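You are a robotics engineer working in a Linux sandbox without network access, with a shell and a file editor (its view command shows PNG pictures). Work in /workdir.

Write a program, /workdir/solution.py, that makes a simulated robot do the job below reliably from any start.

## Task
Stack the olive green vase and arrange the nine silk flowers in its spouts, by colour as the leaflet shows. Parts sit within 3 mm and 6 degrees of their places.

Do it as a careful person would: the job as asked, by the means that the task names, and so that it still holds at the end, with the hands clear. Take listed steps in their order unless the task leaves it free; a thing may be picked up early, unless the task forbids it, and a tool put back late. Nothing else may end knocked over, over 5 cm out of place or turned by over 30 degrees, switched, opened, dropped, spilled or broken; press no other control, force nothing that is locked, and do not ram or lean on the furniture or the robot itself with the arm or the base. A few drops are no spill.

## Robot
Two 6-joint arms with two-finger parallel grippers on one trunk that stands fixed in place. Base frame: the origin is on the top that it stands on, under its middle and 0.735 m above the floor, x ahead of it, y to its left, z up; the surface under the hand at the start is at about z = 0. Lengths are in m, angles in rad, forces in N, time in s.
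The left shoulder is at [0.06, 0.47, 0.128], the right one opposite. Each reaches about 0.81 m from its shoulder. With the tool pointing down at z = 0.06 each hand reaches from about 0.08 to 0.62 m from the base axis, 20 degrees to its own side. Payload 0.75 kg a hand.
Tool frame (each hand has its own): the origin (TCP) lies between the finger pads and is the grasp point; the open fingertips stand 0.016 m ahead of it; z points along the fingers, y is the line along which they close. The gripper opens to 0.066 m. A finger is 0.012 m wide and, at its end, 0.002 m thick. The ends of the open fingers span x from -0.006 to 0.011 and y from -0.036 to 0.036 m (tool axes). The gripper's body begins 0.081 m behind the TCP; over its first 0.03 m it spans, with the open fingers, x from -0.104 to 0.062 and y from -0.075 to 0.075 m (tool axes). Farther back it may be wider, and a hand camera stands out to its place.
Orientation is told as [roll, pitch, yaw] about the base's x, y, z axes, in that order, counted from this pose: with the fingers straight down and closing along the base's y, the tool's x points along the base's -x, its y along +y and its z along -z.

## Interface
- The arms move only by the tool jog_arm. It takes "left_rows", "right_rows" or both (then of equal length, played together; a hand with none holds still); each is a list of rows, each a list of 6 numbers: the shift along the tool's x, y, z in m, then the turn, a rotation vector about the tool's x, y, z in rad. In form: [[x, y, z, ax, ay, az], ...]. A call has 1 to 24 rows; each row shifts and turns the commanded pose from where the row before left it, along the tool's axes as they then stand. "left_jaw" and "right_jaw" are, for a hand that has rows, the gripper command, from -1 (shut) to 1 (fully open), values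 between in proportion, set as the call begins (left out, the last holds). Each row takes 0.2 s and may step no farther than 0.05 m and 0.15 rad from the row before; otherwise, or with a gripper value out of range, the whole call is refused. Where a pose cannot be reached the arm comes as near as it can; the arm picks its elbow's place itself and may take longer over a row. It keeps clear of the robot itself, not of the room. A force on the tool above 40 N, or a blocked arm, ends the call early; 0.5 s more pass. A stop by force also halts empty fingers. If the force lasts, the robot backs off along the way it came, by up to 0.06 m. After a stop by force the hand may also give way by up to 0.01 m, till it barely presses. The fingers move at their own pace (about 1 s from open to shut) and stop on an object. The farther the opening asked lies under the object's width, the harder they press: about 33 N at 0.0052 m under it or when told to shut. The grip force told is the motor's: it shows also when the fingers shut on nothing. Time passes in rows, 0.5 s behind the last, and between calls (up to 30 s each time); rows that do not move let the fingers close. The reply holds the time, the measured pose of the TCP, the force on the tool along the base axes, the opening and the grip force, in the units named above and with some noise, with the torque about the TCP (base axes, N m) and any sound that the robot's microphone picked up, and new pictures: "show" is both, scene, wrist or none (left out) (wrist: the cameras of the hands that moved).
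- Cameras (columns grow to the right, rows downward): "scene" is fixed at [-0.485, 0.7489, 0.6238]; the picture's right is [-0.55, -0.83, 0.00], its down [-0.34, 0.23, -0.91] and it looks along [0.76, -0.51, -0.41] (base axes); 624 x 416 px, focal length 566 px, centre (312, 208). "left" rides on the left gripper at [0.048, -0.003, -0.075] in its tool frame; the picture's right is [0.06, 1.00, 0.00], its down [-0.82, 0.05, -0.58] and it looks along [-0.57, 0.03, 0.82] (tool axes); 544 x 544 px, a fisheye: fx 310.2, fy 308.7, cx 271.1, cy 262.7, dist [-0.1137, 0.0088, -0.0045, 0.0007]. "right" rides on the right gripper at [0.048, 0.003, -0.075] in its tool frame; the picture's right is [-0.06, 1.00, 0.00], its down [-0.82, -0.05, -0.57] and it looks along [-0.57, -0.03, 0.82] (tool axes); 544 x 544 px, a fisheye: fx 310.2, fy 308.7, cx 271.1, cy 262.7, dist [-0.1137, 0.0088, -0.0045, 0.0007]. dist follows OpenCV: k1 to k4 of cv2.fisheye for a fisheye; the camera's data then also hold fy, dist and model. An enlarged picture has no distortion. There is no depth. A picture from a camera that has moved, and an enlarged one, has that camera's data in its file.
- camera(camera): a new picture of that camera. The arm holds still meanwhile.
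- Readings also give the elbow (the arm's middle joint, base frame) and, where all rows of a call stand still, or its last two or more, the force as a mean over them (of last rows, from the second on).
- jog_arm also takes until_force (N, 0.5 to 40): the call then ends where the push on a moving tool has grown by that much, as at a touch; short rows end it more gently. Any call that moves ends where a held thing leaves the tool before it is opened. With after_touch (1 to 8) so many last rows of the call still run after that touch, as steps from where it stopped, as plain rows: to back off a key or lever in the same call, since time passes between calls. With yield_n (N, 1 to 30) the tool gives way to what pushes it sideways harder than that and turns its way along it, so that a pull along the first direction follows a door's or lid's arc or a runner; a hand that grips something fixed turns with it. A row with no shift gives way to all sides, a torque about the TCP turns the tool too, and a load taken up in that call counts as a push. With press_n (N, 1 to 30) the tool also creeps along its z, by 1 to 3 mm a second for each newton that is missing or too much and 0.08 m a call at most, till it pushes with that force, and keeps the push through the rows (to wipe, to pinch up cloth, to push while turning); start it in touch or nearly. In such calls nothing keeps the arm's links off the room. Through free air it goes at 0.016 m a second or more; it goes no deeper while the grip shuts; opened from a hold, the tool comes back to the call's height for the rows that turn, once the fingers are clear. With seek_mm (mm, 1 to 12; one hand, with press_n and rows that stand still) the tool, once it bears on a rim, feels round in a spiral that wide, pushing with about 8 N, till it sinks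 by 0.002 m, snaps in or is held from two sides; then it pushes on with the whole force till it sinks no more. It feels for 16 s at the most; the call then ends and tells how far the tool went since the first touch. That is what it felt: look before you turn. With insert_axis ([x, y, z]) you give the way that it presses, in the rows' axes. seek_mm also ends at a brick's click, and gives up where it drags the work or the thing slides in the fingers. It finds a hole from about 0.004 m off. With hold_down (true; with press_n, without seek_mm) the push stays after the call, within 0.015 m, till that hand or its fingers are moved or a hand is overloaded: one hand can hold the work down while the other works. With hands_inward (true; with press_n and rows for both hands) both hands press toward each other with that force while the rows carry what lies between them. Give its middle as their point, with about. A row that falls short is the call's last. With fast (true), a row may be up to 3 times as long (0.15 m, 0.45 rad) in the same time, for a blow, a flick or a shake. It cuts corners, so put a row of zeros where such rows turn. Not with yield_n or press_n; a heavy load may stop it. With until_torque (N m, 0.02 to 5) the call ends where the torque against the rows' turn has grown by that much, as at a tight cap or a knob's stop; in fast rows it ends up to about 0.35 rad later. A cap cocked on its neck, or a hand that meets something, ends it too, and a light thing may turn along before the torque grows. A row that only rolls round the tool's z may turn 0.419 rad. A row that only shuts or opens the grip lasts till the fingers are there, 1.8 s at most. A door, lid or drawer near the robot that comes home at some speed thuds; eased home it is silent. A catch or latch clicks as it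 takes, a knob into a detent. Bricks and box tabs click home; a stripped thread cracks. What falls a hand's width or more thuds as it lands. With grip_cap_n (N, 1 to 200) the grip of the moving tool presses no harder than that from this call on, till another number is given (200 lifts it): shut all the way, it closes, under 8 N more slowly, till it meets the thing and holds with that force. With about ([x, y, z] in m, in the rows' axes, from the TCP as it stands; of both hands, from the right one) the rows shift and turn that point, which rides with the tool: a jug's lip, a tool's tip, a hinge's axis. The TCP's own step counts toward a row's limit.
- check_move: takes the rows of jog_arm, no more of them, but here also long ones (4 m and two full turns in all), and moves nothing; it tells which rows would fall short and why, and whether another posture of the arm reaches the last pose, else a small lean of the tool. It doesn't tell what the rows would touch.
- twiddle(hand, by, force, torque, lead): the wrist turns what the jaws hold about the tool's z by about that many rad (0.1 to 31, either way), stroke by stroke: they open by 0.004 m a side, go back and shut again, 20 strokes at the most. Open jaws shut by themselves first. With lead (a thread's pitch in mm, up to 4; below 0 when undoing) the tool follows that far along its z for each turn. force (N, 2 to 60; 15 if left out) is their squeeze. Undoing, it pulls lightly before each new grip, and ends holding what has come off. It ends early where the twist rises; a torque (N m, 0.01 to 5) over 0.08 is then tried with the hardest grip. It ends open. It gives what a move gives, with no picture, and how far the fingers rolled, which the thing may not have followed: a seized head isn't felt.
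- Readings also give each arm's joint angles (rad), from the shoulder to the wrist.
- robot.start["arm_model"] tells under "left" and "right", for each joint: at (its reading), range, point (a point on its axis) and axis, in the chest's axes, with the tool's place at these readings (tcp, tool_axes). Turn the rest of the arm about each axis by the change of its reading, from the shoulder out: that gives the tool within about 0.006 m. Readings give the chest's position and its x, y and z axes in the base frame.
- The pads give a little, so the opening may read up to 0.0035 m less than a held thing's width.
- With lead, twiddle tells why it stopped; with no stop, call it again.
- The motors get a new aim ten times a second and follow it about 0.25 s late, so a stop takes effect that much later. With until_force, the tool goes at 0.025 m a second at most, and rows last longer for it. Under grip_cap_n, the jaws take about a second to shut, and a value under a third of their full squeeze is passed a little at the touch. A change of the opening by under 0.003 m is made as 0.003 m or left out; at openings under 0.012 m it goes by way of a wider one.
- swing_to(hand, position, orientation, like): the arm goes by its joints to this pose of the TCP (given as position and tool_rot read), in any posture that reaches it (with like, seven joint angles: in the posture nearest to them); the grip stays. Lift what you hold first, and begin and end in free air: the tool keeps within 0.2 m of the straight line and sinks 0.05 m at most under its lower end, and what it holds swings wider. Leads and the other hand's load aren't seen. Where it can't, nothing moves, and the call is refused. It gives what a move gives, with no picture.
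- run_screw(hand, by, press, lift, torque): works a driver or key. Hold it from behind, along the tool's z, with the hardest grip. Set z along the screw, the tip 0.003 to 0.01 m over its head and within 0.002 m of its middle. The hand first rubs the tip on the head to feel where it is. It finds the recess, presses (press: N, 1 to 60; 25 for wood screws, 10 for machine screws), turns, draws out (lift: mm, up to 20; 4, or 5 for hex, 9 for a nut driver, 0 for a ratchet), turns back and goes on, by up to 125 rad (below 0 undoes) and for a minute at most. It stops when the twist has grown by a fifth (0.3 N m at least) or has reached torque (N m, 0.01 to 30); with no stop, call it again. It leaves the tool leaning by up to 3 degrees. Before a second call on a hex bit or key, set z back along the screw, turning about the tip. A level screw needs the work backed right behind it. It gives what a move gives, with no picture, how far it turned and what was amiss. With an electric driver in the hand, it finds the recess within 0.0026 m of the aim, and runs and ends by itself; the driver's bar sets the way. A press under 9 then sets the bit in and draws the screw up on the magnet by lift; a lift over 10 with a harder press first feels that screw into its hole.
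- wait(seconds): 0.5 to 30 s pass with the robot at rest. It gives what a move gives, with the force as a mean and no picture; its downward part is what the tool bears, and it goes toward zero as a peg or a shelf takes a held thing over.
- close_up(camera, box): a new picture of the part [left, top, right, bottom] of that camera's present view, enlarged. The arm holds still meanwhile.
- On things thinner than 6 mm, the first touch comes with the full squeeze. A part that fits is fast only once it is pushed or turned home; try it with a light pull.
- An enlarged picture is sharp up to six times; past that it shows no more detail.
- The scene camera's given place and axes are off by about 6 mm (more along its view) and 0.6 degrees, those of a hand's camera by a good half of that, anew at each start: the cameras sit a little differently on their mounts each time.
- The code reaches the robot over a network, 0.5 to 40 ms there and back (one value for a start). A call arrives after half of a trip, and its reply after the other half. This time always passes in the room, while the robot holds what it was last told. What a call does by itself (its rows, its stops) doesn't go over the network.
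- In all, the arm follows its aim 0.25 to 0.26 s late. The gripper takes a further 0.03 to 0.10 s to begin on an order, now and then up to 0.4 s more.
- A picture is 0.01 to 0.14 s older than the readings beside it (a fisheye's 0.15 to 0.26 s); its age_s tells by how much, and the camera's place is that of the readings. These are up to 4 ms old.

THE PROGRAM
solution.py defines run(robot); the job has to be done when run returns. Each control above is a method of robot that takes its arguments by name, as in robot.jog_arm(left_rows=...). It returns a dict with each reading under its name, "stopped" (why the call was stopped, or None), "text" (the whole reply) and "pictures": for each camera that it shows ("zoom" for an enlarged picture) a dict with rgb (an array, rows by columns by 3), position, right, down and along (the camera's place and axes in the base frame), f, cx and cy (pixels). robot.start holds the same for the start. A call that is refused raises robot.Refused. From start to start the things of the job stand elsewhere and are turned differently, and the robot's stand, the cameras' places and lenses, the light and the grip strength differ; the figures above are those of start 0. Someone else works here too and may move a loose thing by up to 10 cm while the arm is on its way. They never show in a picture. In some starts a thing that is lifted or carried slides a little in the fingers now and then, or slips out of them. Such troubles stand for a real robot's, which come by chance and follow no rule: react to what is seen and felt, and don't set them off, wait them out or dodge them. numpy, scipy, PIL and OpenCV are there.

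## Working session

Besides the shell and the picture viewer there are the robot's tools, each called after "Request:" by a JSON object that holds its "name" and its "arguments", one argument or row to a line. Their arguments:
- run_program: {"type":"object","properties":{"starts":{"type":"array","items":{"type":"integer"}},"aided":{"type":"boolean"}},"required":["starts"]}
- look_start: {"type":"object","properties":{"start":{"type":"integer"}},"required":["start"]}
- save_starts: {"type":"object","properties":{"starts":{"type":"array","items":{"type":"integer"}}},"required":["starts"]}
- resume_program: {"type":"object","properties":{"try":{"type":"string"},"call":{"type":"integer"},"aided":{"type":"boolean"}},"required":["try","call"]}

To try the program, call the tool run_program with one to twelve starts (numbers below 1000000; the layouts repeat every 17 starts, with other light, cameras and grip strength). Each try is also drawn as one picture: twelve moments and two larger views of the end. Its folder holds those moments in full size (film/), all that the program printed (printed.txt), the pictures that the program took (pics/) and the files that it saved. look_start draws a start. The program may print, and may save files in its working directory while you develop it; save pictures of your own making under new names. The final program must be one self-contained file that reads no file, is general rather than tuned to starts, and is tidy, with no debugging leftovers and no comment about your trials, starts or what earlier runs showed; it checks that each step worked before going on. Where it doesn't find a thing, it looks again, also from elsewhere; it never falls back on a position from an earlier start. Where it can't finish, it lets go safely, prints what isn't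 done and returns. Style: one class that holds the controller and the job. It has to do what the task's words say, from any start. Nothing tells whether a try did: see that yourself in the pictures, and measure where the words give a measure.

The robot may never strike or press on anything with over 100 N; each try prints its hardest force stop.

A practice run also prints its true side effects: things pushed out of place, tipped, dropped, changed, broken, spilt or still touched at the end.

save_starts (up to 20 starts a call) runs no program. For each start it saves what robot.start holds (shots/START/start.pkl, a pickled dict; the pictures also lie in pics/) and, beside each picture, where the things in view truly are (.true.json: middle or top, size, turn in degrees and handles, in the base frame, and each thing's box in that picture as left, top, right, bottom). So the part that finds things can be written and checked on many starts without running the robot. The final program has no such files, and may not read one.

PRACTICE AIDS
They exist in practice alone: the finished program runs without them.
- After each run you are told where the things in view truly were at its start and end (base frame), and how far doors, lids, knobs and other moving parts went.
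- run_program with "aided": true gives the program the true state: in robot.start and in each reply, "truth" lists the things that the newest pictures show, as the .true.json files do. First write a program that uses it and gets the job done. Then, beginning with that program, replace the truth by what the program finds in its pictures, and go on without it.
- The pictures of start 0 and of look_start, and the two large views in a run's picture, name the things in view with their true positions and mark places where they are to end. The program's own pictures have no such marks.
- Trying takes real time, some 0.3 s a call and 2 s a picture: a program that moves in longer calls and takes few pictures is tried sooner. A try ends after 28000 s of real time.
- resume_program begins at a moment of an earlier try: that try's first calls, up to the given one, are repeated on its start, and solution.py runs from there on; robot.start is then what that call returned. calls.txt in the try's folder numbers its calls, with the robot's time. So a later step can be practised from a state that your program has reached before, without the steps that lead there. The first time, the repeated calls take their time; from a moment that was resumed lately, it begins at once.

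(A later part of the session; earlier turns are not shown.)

```bash
cd /workdir && cat src/d_vision.py src/e_ctrl.py
```

```text
# ---------------------------------------------------------------- pictures

def lens_of(picture):
    return Record(f=np.array([picture['f'], picture.get('fy', picture['f'])], float),
                  centre=np.array([picture['cx'], picture['cy']], float) - 0.5,
                  dist=picture['dist'] if picture.get('model') == 'fisheye' else None,
                  size=np.array(picture['rgb'].shape[1::-1]))


def camera_of(picture):
    axes = np.stack([picture['right'], picture['down'], picture['along']], axis=1)
    return pose(picture['position'], Rotation.from_matrix(axes).as_matrix())


def bend(lens, angle):
    return angle * np.polyval(np.r_[lens.dist[::-1], 1], angle ** 2)


def project(lens, points):
    """Pixels of points that are given in the camera's frame."""
    points = np.asarray(points, float)
    if lens.dist is None:
        scale = 1 / np.maximum(points[..., 2], 1e-4)
    else:
        radius = length(points[..., :2]) + 1e-12
        scale = bend(lens, np.minimum(np.arctan2(radius, points[..., 2]), 1.5)) / radius
    return lens.centre + lens.f * points[..., :2] * scale[..., None]


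def rays(lens, pixels):
    """Unit directions of pixels in the camera's frame."""
    flat = (np.asarray(pixels, float) - lens.centre) / lens.f
    if lens.dist is not None:
        radius = length(flat) + 1e-12
        table = np.linspace(0, 1.4, 300)
        flat = flat * (np.tan(np.interp(radius, bend(lens, table), table)) / radius)[..., None]
    return unit(np.concatenate([flat, np.ones_like(flat[..., :1])], axis=-1))


def in_picture(lens, pixels, margin=3):
    inside = ((pixels > margin) & (pixels < lens.size - 1 - margin)).all(-1)
    if lens.dist is not None:
        inside &= length(pixels - lens.centre) < 0.94 * lens.f[0] - margin
    return inside


def pick(image, pixels):
    """An image's values at an (n, m, 2) array of pixels."""
    pixels = pixels.astype(np.float32)
    return cv2.remap(image, pixels[..., 0], pixels[..., 1], cv2.INTER_LINEAR,
                     borderMode=cv2.BORDER_REPLICATE)


def view_of(picture):
    """A picture made ready for edge finding: layers of brightness and of greenness."""
    rgb = picture['rgb']
    soft = np.log(cv2.GaussianBlur(rgb.astype(np.float32), (0, 0), 0.8) + 8)
    green = soft @ np.float32([-1.0, 1.35, -0.35])
    bright = np.sqrt(np.exp(soft) @ np.float32([0.35, 0.45, 0.2])) / 5
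    return Record(rgb=rgb, lens=lens_of(picture), camera=camera_of(picture), soft=soft,
                  layers=np.dstack([bright, green]))


def outline(lens, body, frame, screens=(), spacing=5.0):
    """Points on the edges of a body that the camera can see.

    frame is the body's pose in the camera's frame; screens are (shape, pose) pairs of
    other things that may hide it.
    """
    eye = inverse(frame)[:3, 3]
    a, b = body.points[body.edges[:, 0]], body.points[body.edges[:, 1]]
    sides = body.normals[body.faces]
    front = np.einsum('ijk,ik->ij', sides, unit(eye - a))
    drawn = np.isin(body.kinds, ('mouth', 'hole'))
    contour = (front[:, 0] > 0) != (front[:, 1] > 0)
    crease = (front.min(1) > 0) & ((sides[:, 0] * sides[:, 1]).sum(1) < 0.5)
    index = np.flatnonzero(np.where(drawn, front[:, 1] > 0.3, contour | crease))
    span = length(project(lens, carry(frame, a[index])) - project(lens, carry(frame, b[index])))
    count = np.floor(np.minimum(span, 900) / spacing + index * 0.618 % 1).astype(int)
    share = (np.arange(count.sum()) - np.repeat(count.cumsum() - count, count) + 0.5)
    share /= np.repeat(count, count)
    index = np.repeat(index, count)
    points = a[index] + share[:, None] * (b - a)[index]
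    tangent = unit((b - a)[index])
    outward = unit(np.cross(tangent, points - eye))
    lean = np.where(drawn[index, None], sides[index, 0], sides[index].sum(1))
    outward *= np.sign((outward * lean).sum(1))[:, None]
    seen = carry(frame, points)
    keep = (seen[:, 2] > 0.01) & in_picture(lens, project(lens, seen))
    keep &= ~crosses(body, eye, points + 0.25 * MM * unit(sides[index].sum(1)))
    behind = eye + 3 * (points + 0.7 * MM * outward - eye)
    free = contour[index] & ~crosses(body, eye, behind)
    for screen, place in screens:
        into = inverse(place) @ frame
        keep &= ~crosses(screen, carry(into, eye), carry(into, points + 0.25 * MM * outward))
        free &= ~crosses(screen, carry(into, eye), carry(into, behind))
    kinds = body.kinds[index]
    green = (free & np.isin(kinds, ('green', 'smooth', 'stem'))) | (kinds == 'mouth')
    return Record(points=points[keep], tangent=tangent[keep], outward=outward[keep],
                  green=green[keep], edge=index[keep], share=share[keep])


def on_picture(lens, edge, frame):
    """Pixels and outward pixel normals of outline points."""
    pixels = project(lens, carry(frame, edge.points))
    along = unit(project(lens, carry(frame, edge.points + 1e-4 * edge.tangent)) - pixels)
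    away = project(lens, carry(frame, edge.points + 1e-4 * edge.outward)) - pixels
    normal = along[:, ::-1] * [1, -1]
    return pixels, normal * np.sign((normal * away).sum(1))[:, None]


def edge_strength(slope, green):
    """How much outward slopes of the two layers look like edges, from 0 to 1."""
    bright, colour = np.abs(slope[..., 0]), -slope[..., 1]
    falling = np.maximum(colour, 0)
    strength = np.where(green, falling + np.minimum(0.5 * bright, 2 * falling),
                        np.hypot(bright, 0.4 * colour))
    return strength


def find_edges(view, pixels, normal, green, reach):
    """How far out along each normal the picture's edge lies, and how clear it is."""
    steps = np.arange(-int(reach) - 2, int(reach) + 3, dtype=float)
    line = pixels[:, None] + steps[:, None] * normal[:, None]
    side = normal[:, None, ::-1] * [1.5, -1.5]
    profile = sum(pick(view.layers, line + k * side) for k in (-1, 0, 1)) / 3
    strength = edge_strength((profile[:, 2:] - profile[:, :-2]) / 2, green[:, None])
    middle = strength[:, 1:-1]
    peak = (middle >= strength[:, :-2]) & (middle > strength[:, 2:])
    worth = peak * middle / (middle + 0.04) * np.exp(-0.5 * (steps[2:-2] / (0.7 * reach)) ** 2)
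    best = worth.argmax(1)
    left, top, right = (strength[np.arange(len(best)), best + k] for k in range(3))
    fine = 0.5 * (left - right) / np.minimum(left - 2 * top + right, -1e-9)
    clear = (worth.max(1) > 0) * top ** 2 / (top ** 2 + 0.025 ** 2)
    return steps[best + 2] + np.clip(fine, -0.5, 0.5), clear


def best_shift(view, pixels, normal, green, reach, step=2):
    """The shift in pixels at which an outline lies best on the picture's edges, and its score."""
    if not hasattr(view, 'slopes'):
        soft = cv2.GaussianBlur(view.layers, (0, 0), 1.3)
        view.slopes = np.dstack([cv2.Sobel(soft, -1, 1, 0), cv2.Sobel(soft, -1, 0, 1)]) / 8
    grid = np.arange(-(int(reach) // step), int(reach) // step + 1) * step
    shifts = np.stack(np.meshgrid(grid, grid), axis=-1).reshape(-1, 2)
    few = slice(None, None, max(1, len(pixels) // 150))
    slopes = pick(view.slopes, pixels[few, None] + shifts)
    x, y = (normal[few, k, None, None].astype(np.float32) for k in (0, 1))
    across = edge_strength(slopes[..., :2] * x + slopes[..., 2:] * y, green[few, None])
    along = length(slopes[..., :2] * y - slopes[..., 2:] * x)
    score = (across / (across + 2 * along + 0.025)).mean(0)
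    best = (score * (1 - 0.1 * (length(shifts) / max(reach, 1)) ** 2)).argmax()
    return shifts[best], score[best]


def pixel_rates(lens, points, normal, frame):
    """How outline points move along their normals with a twist of the body's frame."""
    base = project(lens, carry(frame, points))
    return np.stack([((project(lens, carry(nudge(frame, step), points)) - base) * normal).sum(1)
                     for step in np.eye(6) * 1e-5], axis=1) / 1e-5


def track(view, body, frame, stiffness, screens=(), search=0, reaches=(9, 6, 4, 3, 2.5)):
    """Fit a body's pose in the camera's frame to the picture.

    stiffness is the inverse covariance of the given pose, as a twist along its own axes. Glossy
    green outlines look a little too slim, which is fitted along with the pose. The result
    tells the pose and the share of the outline that was found.
    """
    lens, given = view.lens, frame
    prior = block_diag(stiffness, 1.0)
    for stage, reach in enumerate(reaches):
        edge = outline(lens, body, frame, screens)
        if len(edge.points) < 12:
            return Record(frame=given, match=0.0, count=0)
        if search and not stage:
            pixels, normal = on_picture(lens, edge, frame)
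            shift, _ = best_shift(view, pixels, normal, edge.green, search)
            rates = pixel_rates(lens, edge.points, normal, frame)
            frame = nudge(frame, np.linalg.solve(rates.T @ rates / 100 + stiffness,
                                                 rates.T @ (normal @ shift) / 100))
        coarse = max(lens.f[0] * 0.25 * MM / np.median(carry(frame, edge.points)[:, 2]), 1)
        for _ in range(2):
            pixels, normal = on_picture(lens, edge, frame)
            gap, clear = find_edges(view, pixels, normal, edge.green, reach * coarse)
            rates = np.c_[pixel_rates(lens, edge.points, normal, frame), edge.green * coarse]
            drift, step = np.r_[twist_between(given, frame), 0], np.zeros(7)
            scale = 0.3 * reach * coarse
            for _ in range(4):
                weight = clear / (1 + ((gap - rates @ step) / scale) ** 2) ** 2 / (8 * scale ** 2)
                step = np.linalg.solve(rates.T @ (rates * weight[:, None]) + prior,
                                       rates.T @ (weight * gap) - prior @ drift)
            frame = nudge(frame, step[:6])
    found = (np.abs(gap - rates @ step) < 1.5 * coarse) & (clear > 0.25)
    return Record(frame=frame, match=found.mean(), count=len(found))


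def stiffness_of(*spread, pivot=0.0):
    """The stiffness for spreads in mm (three) and in degrees (three) about a point on the z axis."""
    lever = np.eye(6)
    lever[0, 4], lever[1, 3] = pivot, -pivot
    return lever.T @ np.diag(1 / (np.array(spread) * np.repeat([MM, DEG], 3)) ** 2) @ lever


# ---------------------------------------------------------------- first sight of things

MAP_CELL = 2 * MM
MAP_GRID = np.stack(np.meshgrid(np.arange(0.0, 0.66, MAP_CELL), np.arange(-0.54, 0.54, MAP_CELL),
                                indexing='ij'), axis=-1)


def colour_map(view, height):
    """The picture's log colours laid out on a level plane at a height, and where it has any."""
    points = carry(inverse(view.camera), np.dstack([MAP_GRID, np.full(MAP_GRID.shape[:2], height)]))
    pixels = project(view.lens, points)
    steep = unit(carry(view.camera, points) - view.camera[:3, 3])[..., 2] < -0.42
    return pick(view.soft, pixels), in_picture(view.lens, pixels) & (points[..., 2] > 0.02) & steep


def mean_within(layer, radius):
    """For each cell of a map, the mean over a disc around it."""
    cells = np.arange(-int(radius / MAP_CELL), int(radius / MAP_CELL) + 1) * MAP_CELL
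    disc = (np.hypot(*np.meshgrid(cells, cells)) <= radius).astype(np.float32)
    return cv2.filter2D(layer.astype(np.float32), -1, disc / disc.sum())


def ring_of(layer, radius):
    """For each cell of a map, twelve values on a circle around it, in rising order."""
    angle = np.arange(12) * np.pi / 6
    steps = np.round(np.c_[np.cos(angle), np.sin(angle)] * radius / MAP_CELL).astype(int)
    return np.sort([np.roll(layer, step, axis=(0, 1)) for step in steps], axis=0)


def peaks(score, least, apart, most=12):
    """The places of a map's highest points, with their scores."""
    score, found = score.copy(), []
    while len(found) < most and score.max() >= least:
        place = MAP_GRID[np.unravel_index(score.argmax(), score.shape)]
        found.append((place, score.max()))
        score[length(MAP_GRID - place) < apart] = -1
    return found


def flower_heads(view, height):
    """(colour, place) of what looks like a flower's head at a height.

    A marigold is a disc that is yellower than what lies around it; a daisy is a yellow dot
    in a ring of bright and pale petals.
    """
    colours, seen = colour_map(view, height)
    yellow = mean_within(colours @ np.float32([0.65, 0.35, -1]), 3 * MM)
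    bright = mean_within(colours[..., 0], 3 * MM)
    seen = mean_within(seen, 14 * MM) > 0.99
    petals, around = ring_of(yellow, 13 * MM), ring_of(yellow, 31 * MM)
    lit = seen & (ring_of(bright, 13 * MM)[2] > 4.0)
    marigold = lit * (petals[1] > 0.7) * (petals[1] - around[7])
    daisy = lit * (petals[8] < 0.35) * (yellow - petals[10])
    heads = [('white', place) for place, _ in peaks(daisy, 0.45, 35 * MM)]
    for place, _ in peaks(mean_within(marigold, 7 * MM), 0.25, 35 * MM):
        red, green, _ = np.median(colours[length(MAP_GRID - place) < 17 * MM], axis=0)
        if red > green - 0.1:
            heads.append(('orange' if red - green > 0.42 else 'yellow', place))
    return heads


def green_places(view, height, radius):
    """Middles of the green patches of a view, taken to lie at a height."""
    colours, seen = colour_map(view, height)
    red, green, blue = np.moveaxis(colours, -1, 0)
    mask = seen & (0.35 * (green - blue) - red + green > 0.1) & ((green < 4.9) | (green > red))
    return [place for place, _ in peaks(mean_within(mask, radius), 0.35, 1.4 * radius, 60)]


def hidden(screens, eye, point):
    return any(crosses(screen, carry(inverse(place), eye), carry(inverse(place), [point]))[0]
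               for screen, place in screens)


def upright(place, yaw=0.0, height=BOARD_TOP):
    return pose([place[0], place[1], height], turn(UP * yaw))


def yaw_of(frame):
    return np.arctan2(frame[1, 0], frame[0, 0])


def best_fit(view, body, guesses, stiffness, screens=(), reach=20 * MM, keep=2):
    """The best fit of a body among guessed poses in the base frame, or None.

    reach is how far the guesses may be off across the line of sight.
    """
    into = inverse(view.camera)
    screens = [(screen, into @ place) for screen, place in screens]
    ranked = []
    for guess in guesses:
        frame = into @ guess
        edge = outline(view.lens, body, frame, screens)
        if len(edge.points) >= 12:
            pixels, normal = on_picture(view.lens, edge, frame)
            search = min(view.lens.f[0] * reach / np.median(carry(frame, edge.points)[:, 2]), 90)
            step = 2 if search < 50 else 3
            ranked.append((best_shift(view, pixels, normal, edge.green, search, step)[1],
                           frame, search))
    ranked.sort(key=lambda entry: -entry[0])
    fits = [track(view, body, frame, stiffness, screens, search)
            for _, frame, search in ranked[:keep]]
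    if not fits:
        return None
    fit = max(fits, key=lambda fit: fit.match)
    fit.place = view.camera @ fit.frame
    return fit


# ---------------------------------------------------------------- the controller and the job

# How far each joint's true angle may lie from its reading.
OFFSET_SPREAD = np.array([1.0, 0.7, 0.7, 3.0, 1.0, 3.0]) * DEG
FULL_OPENING = 66 * MM
GRIP = 20
TOOL_DOWN = np.diag([-1.0, 1.0, -1.0])


class Florist:
    """Stacks the vase and arranges the flowers, steering by the hands' cameras."""

    class Setback(Exception):
        """A step did not work out and has to be tried anew."""

    def __init__(self, robot):
        self.robot = robot
        self.arms = [self.new_arm(robot.start, name) for name in ('left', 'right')]
        self.read(robot.start)
        for arm in self.arms:
            arm.command = arm.angles.copy()
            arm.aim = tool_at(arm.chain, arm.angles)
            arm.mount = inverse(arm.aim) @ camera_of(robot.start['pictures'][arm.name])
        self.base = self.tier = self.neck = None
        self.flowers, self.holders, self.slots = [], [], []

    @staticmethod
    def new_arm(start, name):
        return Record(name=name, chain=chain_of(start, name), offset=np.zeros(6), load=None,
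                      lens=lens_of(start['pictures'][name]), side=1 if name == 'left' else -1,
                      heading=np.zeros(6), bias=np.zeros(6))

    # ------------------------------------------------------------ readings and motion

    def read(self, reply):
        """Take in a reply; the finer reading of the tool's pose sharpens the joint angles."""
        self.stopped = reply.get('stopped')
        for arm in self.arms:
            angles = np.array(reply[arm.name + '_joint angles'])[arm.chain.real]
            told = Rotation.from_euler('xyz', reply[arm.name + '_tool_rot']).as_matrix() @ TOOL_DOWN
            tool = tool_at(arm.chain, angles)
            miss = np.r_[reply[arm.name + '_position'] - tool[:3, 3],
                         turn_vector(told @ tool[:3, :3].T), np.zeros(6)]
            rates = np.vstack([jacobian(arm.chain, angles, tool[:3, 3]), np.eye(6)])
            weight = np.repeat([1 / 0.1, 1 / 0.5, 1 / 0.8], [3, 3, 6])
            arm.angles = angles + np.linalg.lstsq(rates * weight[:, None], miss * weight)[0]
            arm.opening = reply[arm.name + '_opening']
            arm.grip = reply[arm.name + '_grasp_force']

    @staticmethod
    def posture(arm):
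        """The true joint angles, as well as they are known."""
        return arm.angles + arm.offset

    def tool(self, arm):
        return tool_at(arm.chain, self.posture(arm))

    def send(self, arm, commands, opening=None, **options):
        """Play joint commands as rows; a stop raises a setback."""
        rows, aim = [], arm.aim
        for start, end in zip([arm.command, *commands], commands):
            whole = twist_between(aim, tool_at(arm.chain, end))
            count = int(max(length(whole[:3]) / 0.042, length(whole[3:]) / 0.13)) + 1
            for target in tool_at(arm.chain, np.linspace(start, end, count + 1)[1:]):
                rows.append(twist_between(aim, target).tolist())
                aim = target
        if opening is not None:
            options[arm.name + '_jaw'] = float(np.clip(2 * opening / FULL_OPENING - 1, -1, 1))
        size = -(-len(rows) // -(-len(rows) // 24))
        for first in range(0, len(rows), size):
            self.read(self.robot.jog_arm(**{arm.name + '_rows': rows[first:first + size]}, **options))
            if self.stopped:
                arm.command, arm.heading = arm.angles.copy(), np.zeros(6)
                arm.aim = tool_at(arm.chain, arm.angles)
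                raise self.Setback(f'the {arm.name} arm was stopped: {self.stopped}')
        arm.command, arm.aim = np.array(commands[-1]), aim

    @staticmethod
    def lead(arm, angles, heading):
        """How far the commands must run ahead of joints that turn this way.

        It makes up for friction and sag, which at the shoulder grow with the arm's lever.
        """
        links = link_frames(arm.chain, angles)
        middle = (carry(links[1], arm.chain.points[2]) + carry(links[2], arm.chain.points[4])
                  + (links[5] @ arm.chain.tool)[:3, 3]) / 3
        lever = length((middle - arm.chain.points[1])[:2])
        friction = np.array([2.2, 6.5 + 28 * lever, 6, 1.8, 3, 1.8])
        return (friction * heading + np.array([0, 9.6 - 46 * lever, -2, 0, 0, 0])) * 1e-3 + arm.bias

    def follow(self, arm, postures, learn=0.6, **options):
        """Move through postures, and learn from the miss at the end what the lead lacks."""
        path = np.vstack([arm.angles, np.array(postures) - arm.offset])
        mark, commands = path[0], []
        for here, there in zip(path, path[1:]):
            moved = np.abs(there - mark) > 1e-3
            ahead = np.where(moved, there, path[-1]) - mark
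            heading = np.where(np.abs(ahead) > 1e-3, np.sign(ahead), arm.heading)
            if not commands and (heading != arm.heading)[:3].any():
                commands.append(here + self.lead(arm, here, heading))
            mark, arm.heading = np.where(moved, there, mark), heading
            commands.append(there + self.lead(arm, there, heading))
        self.send(arm, commands + commands[-1:], **options)
        arm.bias += learn * np.clip(path[-1] - arm.angles, -0.02, 0.02)

    def glide(self, arm, target, step=12 * MM, point=(0, 0, 0), within=None, **options):
        """Move the tool along a straight line, steering back to it after each step.

        With within, go on till a point of the tool is that near its aim.
        """
        start = self.tool(arm)
        whole = twist_between(start, target)
        count = int(max(length(whole[:3]) / step, length(whole[3:]) / (6 * step))) + 1
        for k in range(1, count + (4 if within else 1)):
            goal = solve_arm(arm.chain, nudge(start, whole * min(k / count, 1)))
            if goal is None or np.abs(goal - self.posture(arm)).max() > 0.5:
                raise self.Setback(f'the {arm.name} arm cannot reach its aim')
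            self.follow(arm, [goal], **options)
            if k >= count and within and length(carry(self.tool(arm), point) - carry(target, point)) < within:
                break

    def set_jaws(self, arm, opening, rows=2, **options):
        self.send(arm, [arm.command] * rows, opening, **options)

    # ------------------------------------------------------------ keeping clear

    def things(self):
        return [thing for thing in (self.base, self.tier, self.neck, *self.flowers) if thing]

    def arm_beads(self, arm, postures, opening, load=None):
        """Centres and radii of balls that cover an arm and its load, for a stack of postures."""
        links = link_frames(arm.chain, postures)
        hand = hand_beads(opening)
        if load:
            hand = np.vstack([hand, balls_at(load.frame, load.part)])
        shoulder, elbow, wrist = arm.chain.points[[1, 2, 4]] / MM
        groups = [(links[:, 5] @ arm.chain.tool, hand), (links[:, 2], beads(elbow, wrist, 38, 8)),
                  (links[:, 1], beads(shoulder, elbow, 50, 6))]
        centres = [balls[:, :3] @ frames[:, :3, :3].transpose(0, 2, 1) + frames[:, None, :3, 3]
                   for frames, balls in groups]
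        return np.concatenate(centres, axis=1), np.hstack([balls[:, 3] for _, balls in groups])

    def obstacles(self, arm, ignore=(), other_arm=True):
        held = [other.load.thing for other in self.arms if other.load]
        balls = [STAND] + [balls_at(thing.frame, thing.part) for thing in self.things() + self.holders
                           if not any(thing is other for other in (*ignore, *held))]
        for other in self.arms:
            if other is not arm and other_arm:
                centres, radii = self.arm_beads(other, [self.posture(other)], other.opening, other.load)
                balls.append(np.c_[centres[0], radii + 15 * MM])
        return np.vstack(balls)

    def clearance(self, arm, postures, obstacles, opening, load=None):
        """The least gap in each posture to obstacles, the table and what stands behind the kit."""
        centres, radii = self.arm_beads(arm, postures, opening, load)
        gaps = []
        for balls in centres:
            apart = (balls ** 2).sum(1)[:, None] + (obstacles[:, :3] ** 2).sum(1)
            apart = np.sqrt(np.maximum(apart - 2 * balls @ obstacles[:, :3].T, 0))
            gaps.append((apart - obstacles[:, 3] - radii[:, None]).min())
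        gaps = np.minimum(gaps, (centres[..., 2] - radii).min(1) - BOARD_TOP)
        if self.holders:
            ahead = turn(UP * self.board_yaw())[:, 0]
            edge = max(holder.frame[:3, 3] @ ahead for holder in self.holders) + 0.10
            free = np.maximum(edge - centres @ ahead, centres[..., 2] - 0.28) - radii
            gaps = np.minimum(gaps, free.min(1))
        return gaps

    def board_yaw(self):
        """The turn of the board, told by the square holders on it."""
        return np.angle(sum(np.exp(4j * yaw_of(holder.frame)) for holder in self.holders)) / 4

    @staticmethod
    def ease(arm, postures):
        """How far postures keep from the joints' limits, a straight elbow and a straight wrist."""
        postures = np.atleast_2d(postures)
        low, high = arm.chain.limits.T
        return np.minimum(np.minimum(postures - low, high - postures).min(1) - 0.1,
                          np.minimum(postures[:, 4] - 0.3, postures[:, 2] - 0.55)).min()

    @staticmethod
    def spread_out(arm, corners, step):
        """Postures along straight stretches in joint space, about a step of the hand apart."""
        reach = np.array([0.5, 0.5, 0.4, 0.25, 0.25, 0.2])
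        return np.vstack([np.linspace(a, b, int(length((b - a) * reach) / step) + 2)[1:]
                          for a, b in zip(corners, corners[1:])])

    def raised(self, arm, posture):
        """A posture and others with the hand lifted and drawn toward the shoulder."""
        tool = tool_at(arm.chain, posture)
        home = unit((arm.chain.points[1] - tool[:3, 3]) * [1, 1, 0])
        moves = [UP * lift + home * back + tool[:3, 2] * -out for lift, back, out in
                 ((0.07, 0, 0), (0.14, 0, 0), (0.02, 0, 0.07), (0.1, 0, 0.06), (0.21, 0.05, 0))]
        found = [solve_arm(arm.chain, shifted(tool, move)) for move in moves]
        return [posture] + [other for other in found if other is not None
                            and self.ease(arm, other) > -0.12 and np.abs(other - posture).max() < 1.6]

    def route(self, arm, goal, opening):
        """The corners of a short way to a posture that keeps clear of everything, or None."""
        start, obstacles = self.posture(arm), self.obstacles(arm)
        ends = self.clearance(arm, [start, goal], obstacles, opening, arm.load)
        checked = {}

        def spare(a, b):
            key = (a.tobytes(), b.tobytes())
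            if key not in checked:
                postures = self.spread_out(arm, [a, b], 12 * MM)
                places = tool_at(arm.chain, postures)[:, :3, 3]
                needed = np.full(len(postures), 25 * MM)
                for end, gap in zip((start, goal), ends):
                    away = length(places - tool_at(arm.chain, end)[:3, 3])
                    needed = np.minimum(needed, min(gap, 15 * MM) - 2 * MM + 0.12 * away)
                gaps = self.clearance(arm, postures, obstacles, opening, arm.load)
                checked[key] = (gaps - needed, needed)
            return checked[key]

        def free(a, b, allowance):
            extra, needed = spare(a, b)
            return (extra >= -allowance * np.maximum(needed, 0)).all()

        high = solve_arm(arm.chain, pose([0.22, arm.side * 0.24, 0.35], axes_along(
            [0.4, -0.5 * arm.side, -0.75], -UP)))
        ways = [[start, first, *middle, last, goal] for first in self.raised(arm, start)
                for last in self.raised(arm, goal) for middle in ([], [high])]
        ways = [[a for a, b in zip(way, way[1:] + [None]) if a is not b] for way in ways]
        ways.sort(key=lambda way: len(self.spread_out(arm, way, 10 * MM)))
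        return next((way for allowance in (0, 0.5) for way in ways
                     if all(free(a, b, allowance) for a, b in zip(way, way[1:]))), None)

    def travel(self, arm, target, opening=None):
        """Go to a tool pose by a clear way, with the other arm out of it."""
        goal = solve_arm(arm.chain, target)
        if goal is None:
            raise self.Setback(f'the {arm.name} arm cannot reach its aim')
        way = self.route(arm, goal, max(arm.opening, opening or 0))
        if way is None:
            raise self.Setback(f'the {arm.name} arm finds no clear way')
        postures = self.spread_out(arm, way, 2 * MM)
        share = np.linspace(0, 1, len(postures) // 14 + 4)[1:]
        share = 0.45 * share + 0.55 * share ** 2 * (3 - 2 * share)
        arm.bias *= 0.5
        self.follow(arm, postures[np.round(share * (len(postures) - 1)).astype(int)], opening=opening)
        if np.abs(self.posture(arm) - goal).max() > 0.12:
            raise self.Setback(f'the {arm.name} arm did not arrive')

    @staticmethod
    def rest_pose(arm):
        return pose([0.24, arm.side * 0.33, 0.3], axes_along([0.3, -0.25 * arm.side, -1], -UP))

    def strayed(self, arm):
        return length(self.tool(arm)[:3, 3] - self.rest_pose(arm)[:3, 3])

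    def make_room(self, arm=None):
        """Send every arm but this one to its place of rest."""
        for other in self.arms:
            if other is not arm and self.strayed(other) > 30 * MM:
                self.travel(other, self.rest_pose(other))
```

```bash
cd /workdir && cat src/f_see.py src/g_plan.py src/h_job.py
```

```text
    # ------------------------------------------------------------ looking

    def camera(self, arm):
        return self.tool(arm) @ arm.mount

    def look(self, arm, points=None, margin=16):
        """A picture from a hand, enlarged around points of the base frame if any are given."""
        if points is None:
            picture = self.robot.camera(camera=arm.name)['pictures'][arm.name]
        else:
            seen = carry(inverse(self.camera(arm)), points)
            pixels = project(arm.lens, seen[unit(seen)[:, 2] > min(0.62, unit(seen)[:, 2].max() - 0.1)])
            low = np.clip(pixels.min(0) - margin, 8, arm.lens.size - 108)
            high = np.clip(pixels.max(0) + margin, low + 100, arm.lens.size - 8)
            box = [int(value) for value in (*low, *high)]
            picture = self.robot.close_up(camera=arm.name, box=box)['pictures']['zoom']
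        view = view_of(picture)
        view.camera, view.arm, view.angles = self.camera(arm), arm, arm.angles.copy()
        view.opening = arm.opening
        return view

    def screens(self, view, ignore=()):
        """What may hide things in a view, as (shape, pose in the base frame) pairs."""
        held = [arm.load.thing for arm in self.arms if arm.load]
        found = [(thing.part.shape, thing.frame) for thing in self.things()
                 if not any(thing is other for other in (*ignore, *held))]
        if view.arm:
            tool, load = view.camera @ inverse(view.arm.mount), view.arm.load
            found.append((fingers(view.opening, whole=True), tool))
            if load and not any(load.thing is other for other in ignore):
                found.append((load.part.shape, tool @ load.frame))
        return found

    def viewpoint(self, arm, target, swing, dip, distance):
        """The tool pose that shows a point between and ahead of the fingers.

        The line of sight is swung from the shoulder's direction and dips by these degrees.
        """
        level = turn(UP * swing * DEG) @ unit((target - arm.chain.points[1]) * [1, 1, 0])
        sight = level * np.cos(dip * DEG) - UP * np.sin(dip * DEG)
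        axes = axes_along(sight, -UP) @ turn([0, 0.3, 0])
        return pose(target - sight * distance - axes @ arm.mount[:3, 3], axes)

    def go_and_see(self, arm, target, swing, dip, distance):
        """Bring a hand's camera to a viewpoint above the kit; False if it cannot get there."""
        tool = self.viewpoint(arm, np.asarray(target, float), swing, dip, distance)
        posture = solve_arm(arm.chain, tool)
        if posture is None or self.ease(arm, posture) < 0 or tool[2, 3] < 0.18:
            return False
        self.make_room(arm)
        if self.clearance(arm, [posture], self.obstacles(arm), FULL_OPENING, arm.load)[0] < 20 * MM:
            return False
        try:
            self.travel(arm, tool)
        except self.Setback:
            return False
        return True

    def fit_camera(self, arm):
        """Find where the camera sits on its hand from the sight of the fingertips."""
        tips = carry(self.tool(arm), [[x, y, 0.016] for x in (0.016, -0.02) for y in (-0.05, 0.05)])
        view = self.look(arm, tips)
        guesses = [shifted(inverse(arm.mount), UP * depth * MM) for depth in (-8, -4, 0, 4, 8)]
        fit = max((track(view, fingers(arm.opening), guess, stiffness_of(5, 5, 5, 0.1, 0.1, 0.1),
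                         search=45, reaches=(14, 9, 6, 4, 3, 2.5)) for guess in guesses),
                  key=lambda fit: fit.match)
        if fit.match > getattr(arm, 'mount_match', 0):
            arm.mount, arm.mount_match = inverse(fit.frame), fit.match

    def find_part(self, view, part, slack=1.0):
        """Search a view for a part of the vase standing on the board; its pose or None."""
        size = np.abs(part.shape.points[:, :2]).max()
        height, screens = BOARD_TOP + part.middle, self.screens(view)
        places = [place for place in green_places(view, height, 0.7 * size)
                  if all(length(place - thing.frame[:2, 3]) > thing.part.width + part.width
                         for thing in self.things())
                  and not hidden(screens, view.camera[:3, 3], np.r_[place, height])]
        yaws = np.arange(0, 90, 15) * DEG
        tilt = 1 + 2 * slack
        stiffness = stiffness_of(25, 25, 3 + 9 * slack, tilt, tilt, 10)
        fit = best_fit(view, part.standing,
                       [upright(place, yaw) for place in places[:8] for yaw in yaws],
                       stiffness, screens, reach=25 * MM, keep=4)
        if not fit or fit.match < 0.55:
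            return None
        view = self.look(view.arm, carry(fit.place, part.standing.points), margin=20)
        fit = best_fit(view, part.standing, self.turned(fit.place, (0, -8, 8)), stiffness,
                       self.screens(view), reach=8 * MM)
        if fit and fit.match > 0.68 and fit.count > 60:
            return upright(fit.place[:3, 3], yaw_of(fit.place))

    def sweep(self):
        """Look over the work area from ever more viewpoints, giving a view from each."""
        rounds = [((0.29, 0.12, 0, 72), (0.33, 0.25, -30, 66)),
                  ((0.22, 0.2, 10, 62), (0.38, 0.22, 15, 62), (0.2, 0.1, -20, 80)),
                  ((0.3, 0.1, -45, 58), (0.3, 0.1, 45, 58), (0.42, 0.0, 0, 62), (0.3, 0.38, -20, 75))]
        for viewpoints in rounds:
            for arm in sorted(self.arms, key=lambda arm: -self.strayed(arm)):
                for x, y, swing, dip in viewpoints:
                    if self.go_and_see(arm, [x, arm.side * y, 0.05], -arm.side * swing, dip, 0.33):
                        yield self.look(arm)

    def calibrate(self):
        """Find the base, view it from many postures, and fit the joints' offsets to that."""
        for arm in self.arms:
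            self.fit_camera(arm)
        found = (self.find_part(view, BASE) for view in self.sweep())
        frame = next((frame for frame in found if frame is not None), None)
        if frame is None:
            raise self.Setback('the vase base was not found')
        self.base = self.new_thing(BASE, frame)
        sightings = []
        for arm in sorted(self.arms, key=lambda arm: -self.strayed(arm)):
            for swing, dip in ((0, 62), (-50, 42), (-15, 36), (25, 38), (55, 52)):
                middle = carry(self.base.frame, UP * BASE.middle)
                if not self.go_and_see(arm, middle, arm.side * swing, dip, 0.265):
                    continue
                if arm.mount_match < 0.9:
                    self.fit_camera(arm)
                view = self.look(arm, carry(self.base.frame, BASE.shape.points), margin=28)
                fit = best_fit(view, BASE.shape, self.turned(self.base.frame, (0, -6, 6)),
                               stiffness_of(15, 15, 12, 3, 3, 5), self.screens(view, [self.base]),
                               reach=35 * MM)
                if fit and fit.match > 0.65:
                    sightings.append((arm, view.angles, fit.frame))
                    self.fit_offsets(sightings)
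        if min(sum(seen[0] is arm for seen in sightings) for arm in self.arms) < 2:
            raise self.Setback('the vase base was not seen well enough')

    @staticmethod
    def turned(frame, degrees):
        return [spun(frame, angle) for angle in degrees]

    def fit_offsets(self, sightings):
        """Fit the joints' offsets and the base's place to all sightings of the base."""
        def misses(values):
            base = upright(values[12:14], values[15], values[14])
            out = [values[:12] / np.tile(OFFSET_SPREAD, 2), [(values[14] - BOARD_TOP) / MM]]
            for arm, angles, frame in sightings:
                offset = values[:6] if arm is self.arms[0] else values[6:12]
                out.append(twist_between(tool_at(arm.chain, angles + offset),
                                         base @ inverse(arm.mount @ frame))
                           / np.repeat([1.5 * MM, 0.5 * DEG], 3))
            return np.hstack(out)

        start = np.r_[self.arms[0].offset, self.arms[1].offset, self.base.frame[:3, 3],
                      yaw_of(self.base.frame)]
        values = least_squares(misses, start, loss='soft_l1', f_scale=2, x_scale=0.01, ftol=1e-4).x
        self.arms[0].offset, self.arms[1].offset = values[:6], values[6:12]
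        self.base.frame = upright(values[12:14], values[15])

    def new_thing(self, part, frame, colour=None):
        """A thing found as it is laid out; once it is set into the vase it has a slot."""
        holder = part.holder and Record(part=part.holder, frame=frame)
        self.holders += [holder] if holder else []
        return Record(part=part, frame=frame, colour=colour, holder=holder, slot=None, quality=0.0)

    @staticmethod
    def relocate(thing, frame):
        thing.frame = frame
        if thing.holder:
            thing.holder.frame = frame

    def note_flowers(self, view):
        """Add the flowers in a view whose heads stand on stems in holders, or place them better."""
        for colour, place in flower_heads(view, BOARD_TOP + HEAD_HEIGHT):
            steepness = unit(view.camera[:3, 3] - np.r_[place, BOARD_TOP + HEAD_HEIGHT])[2]
            known = [thing for thing in self.things() if length(thing.frame[:2, 3] - place) < 35 * MM]
            if steepness < 0.54 or any(thing.slot or thing.colour != colour for thing in known):
                continue
            fit = best_fit(view, FLOWER.standing, [upright(place, yaw * DEG) for yaw in range(0, 90, 10)],
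                           stiffness_of(6, 6, 1.5, 0.4, 0.4, 8), self.screens(view, known),
                           reach=9 * MM, keep=3)
            if not fit or fit.match < 0.72 or fit.count < 19:
                continue
            frame = upright(fit.place[:3, 3], yaw_of(fit.place))
            if not known:
                known = [self.new_thing(FLOWER, frame, colour)]
                self.flowers += known
            quality = fit.match ** 2 * fit.count * steepness
            if quality > known[0].quality:
                known[0].quality = quality
                self.relocate(known[0], frame)

    def survey(self):
        """Find the tier, the neck and the nine flowers."""
        for view in self.sweep():
            self.note_flowers(view)
            for name, part in (('tier', TIER), ('neck', NECK)):
                frame = None if getattr(self, name) else self.find_part(view, part, slack=0)
                if frame is not None:
                    setattr(self, name, self.new_thing(part, frame))
            if self.tier and self.neck and len(self.flowers) >= 9:
                return

    # ------------------------------------------------------------ planning

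    def make_slots(self):
        """The places to fill, in the base's frame and in the leaflet's steps.

        The base's marigolds go by the diagonals as seen from the robot: yellow far left and
        near right, orange far right and near left.
        """
        tier = lifted(BASE_SOCKET, -TIER.depth)
        neck = lifted(tier @ TIER_SOCKET, -NECK.depth)
        places = [(2, BASE_SOCKET, TIER, None), (3, tier @ TIER_SOCKET, NECK, None),
                  (4, neck @ NECK_MOUTH, FLOWER, 'orange')]
        places += [(5, tier @ mouth, FLOWER, 'white') for mouth in TIER_MOUTHS]
        for mouth in BASE_MOUTHS:
            ahead, left, _ = self.base.frame[:3, :3] @ mouth[:3, 3]
            places.append((6, mouth, FLOWER, 'yellow' if ahead * left > 0 else 'orange'))
        return [Record(step=step, seat=lifted(mouth, -part.depth), part=part, colour=colour,
                       thing=None) for step, mouth, part, colour in places]

    def settle(self, frame):
        """Take the base to stand at a pose, and with it all that sits in it."""
        self.base.frame = frame
        for slot in self.slots:
            if slot.thing:
                slot.thing.frame = frame @ slot.seat

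    def worth(self, arm, tools, obstacles, opening):
        """How good a row of tool poses is, by the room around the arm and the ease of its joints."""
        postures = [solve_arm(arm.chain, tool) for tool in tools]
        if any(posture is None for posture in postures) or np.ptp(postures, axis=0).max() > 1:
            return -np.inf
        ease = self.ease(arm, postures)
        gap = self.clearance(arm, postures, obstacles, opening).min() if ease > 0 else 0
        if gap < 2 * MM:
            return -np.inf
        twist = np.abs(np.array(postures)[:, [3, 5]]).max(0).sum()
        stretch = max(1.25 - postures[0][2], 0)
        return np.log(min(gap, 22 * MM) / (22 * MM)) + 2.5 * min(ease, 0.4) - 0.12 * twist - 1.5 * stretch

    def spins(self, arm, part, frame, grasp, obstacles):
        """The turns about a part's axis at which it can be taken from a pose or set there.

        Gives (worth, degrees) pairs, the best first.
        """
        within = carry(inverse(frame), obstacles[:, :3])
        obstacles = obstacles[(length(within[:, :2]) > 8 * MM) | (within[:, 2] > 60 * MM)]
        options = []
        for spin in part.spins:
            tool = spun(frame, spin) @ grasp
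            tools = [tool, lifted(tool, -part.approach),
                     shifted(tool, frame[:3, 2] * (part.lift + 15 * MM))]
            options.append((self.worth(arm, tools, obstacles, part.opening), spin))
        return sorted((option for option in options if option[0] > -np.inf), reverse=True)

    def spins_to_take(self, arm, thing, grasp):
        return self.spins(arm, thing.part, thing.frame, grasp, self.obstacles(arm, [thing], False))

    def spins_to_set(self, arm, slot, grasp, ahead=False):
        """Turns for a slot; looking ahead, all other slots up to its step count as filled."""
        balls = [balls_at(self.base.frame @ other.seat, other.part) for other in self.slots
                 if ahead and other is not slot and other.step <= slot.step and not other.thing]
        obstacles = np.vstack([self.obstacles(arm, [slot.thing], False)] + balls)
        return self.spins(arm, slot.part, self.base.frame @ slot.seat, grasp, obstacles)

    def choose(self, step):
        """The next slot of a step, with the thing, the arm and the grasp for it, or None.

        Things are shared out among all open slots of their kind, and the easiest goes first.
        """
        choices = []
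        for part, colour in {slot.colour: (slot.part, slot.colour) for slot in self.slots
                             if slot.step == step and not slot.thing}.values():
            slots = [slot for slot in self.slots
                     if not slot.thing and slot.part is part and slot.colour == colour]
            things = [thing for thing in self.things()
                      if not thing.slot and thing.part is part and thing.colour == colour]
            ways = [(arm, grasp) for arm in self.arms for grasp in part.grasps]
            takes = [[max(self.spins_to_take(arm, thing, grasp), default=[-99])[0]
                      for arm, grasp in ways] for thing in things]
            sets = [[max(self.spins_to_set(arm, slot, grasp, ahead=True), default=[-99])[0]
                     for arm, grasp in ways] for slot in slots]
            worths = np.array(sets)[:, None] + np.reshape(takes, (-1, len(ways)))
            urgency = np.array([[1.0 if slot.step == step else 0.5] for slot in slots])
            for i, j in zip(*linear_sum_assignment(-urgency * worths.max(2))):
                if slots[i].step == step and worths[i, j].max() > -50:
                    choices.append((worths[i, j].max(), slots[i], things[j],
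                                    *ways[worths[i, j].argmax()]))
        return max(choices, key=lambda choice: choice[0])[1:] if choices else None

    # ------------------------------------------------------------ taking a thing

    def locate(self, arm, thing, slack):
        """Look at a thing where it is laid out and put its pose right; slack is in mm."""
        body = thing.part.standing
        view = self.look(arm, carry(thing.frame, body.points[body.points[:, 2] < 0.1]),
                         margin=12 + 5 * slack)
        turns = (0, -8, 8) if slack > 3 else (0,)
        fit = best_fit(view, body, self.turned(thing.frame, turns),
                       stiffness_of(slack, slack, slack, 1, 1, 5, pivot=thing.part.middle),
                       self.screens(view, [thing]), reach=3 * slack * MM)
        if not fit or fit.match < 0.6:
            raise self.Setback(f'the {thing.part.name} is not where it was')
        self.relocate(thing, fit.place)

    def take(self, arm, thing, grasp):
        """Grasp a thing and lift it clear of its holder."""
        part = thing.part
        spin = self.spins_to_take(arm, thing, grasp)[0][1]

        def aim():
            return spun(thing.frame, spin) @ grasp

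        self.make_room(arm)
        self.travel(arm, lifted(aim(), -part.approach), part.opening)
        self.locate(arm, thing, 6)
        self.glide(arm, lifted(aim(), -part.approach + 10 * MM), point=PAD)
        self.locate(arm, thing, 2)
        for _ in range(3):
            self.glide(arm, aim(), point=PAD, within=1.3 * MM)
            self.locate(arm, thing, 1.5)
            if length(carry(self.tool(arm), PAD) - carry(aim(), PAD)) < 1.8 * MM:
                break
        held = inverse(self.tool(arm)) @ spun(thing.frame, spin)
        self.set_jaws(arm, 0.0, rows=6, grip_cap_n=GRIP)
        arm.load = Record(thing=thing, part=part, frame=held, pivot=carry(grasp, PAD)[2])
        self.glide(arm, shifted(self.tool(arm), thing.frame[:3, 2] * part.lift), 8 * MM, within=3 * MM)
        self.fit_load(self.look(arm, self.load_points(arm)), 2)

    # ------------------------------------------------------------ setting it in

    def load_points(self, arm):
        points = arm.load.part.shape.points
        return carry(self.tool(arm) @ arm.load.frame, points[points[:, 2] < 0.095])

    def fit_load(self, view, slack):
        """Put right how the load sits between the fingers."""
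        load, tool = view.arm.load, view.camera @ inverse(view.arm.mount)
        slides = (0, -3, 3, -6, 6) if slack > 1 else (0,)
        fit = best_fit(view, load.part.shape, [lifted(tool @ load.frame, slide * MM) for slide in slides],
                       stiffness_of(slack / 2, slack / 2, slack, slack / 2, slack, slack,
                                    pivot=load.pivot),
                       self.screens(view, [load.thing]), reach=2 * slack * MM, keep=5)
        if not fit or fit.match < 0.55:
            raise self.Setback(f'the {load.part.name} is not in the hand as it was')
        load.frame = inverse(tool) @ fit.place

    def stack(self):
        """The shape of the vase as far as it is stacked, and the things that make it up."""
        stacked = [slot for slot in self.slots if slot.thing and slot.part is not FLOWER]
        body = shape(BASE.pieces + sum((placed(slot.seat, slot.part.pieces) for slot in stacked), []))
        return body, [self.base] + [slot.thing for slot in stacked]

    def sight(self, arm, slot, slack):
        """Look at the load and its slot; gives the load's pose in the frame of its seat."""
        body, members = self.stack()
        mouth = carry(slot.seat, UP * slot.part.depth)
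        near = body.points[length(body.points - mouth) < slot.part.around + 6 * slack * MM]
        view = self.look(arm, np.vstack([carry(slot.vase, near), self.load_points(arm)]))
        fit = best_fit(view, body, [slot.vase],
                       stiffness_of(slack, slack, slack, slack / 4, slack / 4, slack / 2, pivot=mouth[2]),
                       self.screens(view, members), reach=3 * slack * MM)
        if not fit or fit.match < 0.55:
            raise self.Setback('the vase is not where it was')
        slot.vase = fit.place
        self.fit_load(view, 1)
        return inverse(slot.vase @ slot.seat) @ self.tool(arm) @ arm.load.frame

    def set_in(self, arm, slot, grasp):
        part, load = slot.part, arm.load
        spin = self.spins_to_set(arm, slot, grasp)[0][1]
        slot.vase = self.base.frame

        def aim(height):
            return spun(lifted(slot.vase @ slot.seat, height), spin) @ inverse(load.frame)

        self.travel(arm, aim(part.depth + 28 * MM))
        self.sight(arm, slot, 6)
        for _ in range(5):
            self.glide(arm, aim(part.depth + 5 * MM), point=load.frame[:3, 3], within=1 * MM)
            if length(self.sight(arm, slot, 2)[:2, 3]) < 1.2 * MM:
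                break
        return aim

    def release(self, arm, slot):
        part, thing = slot.part, arm.load.thing
        self.set_jaws(arm, part.opening, rows=4)
        arm.load, slot.thing, thing.slot, thing.holder = None, thing, slot, None
        thing.frame = self.base.frame @ slot.seat
        self.glide(arm, lifted(self.tool(arm), -part.approach), 16 * MM)
```

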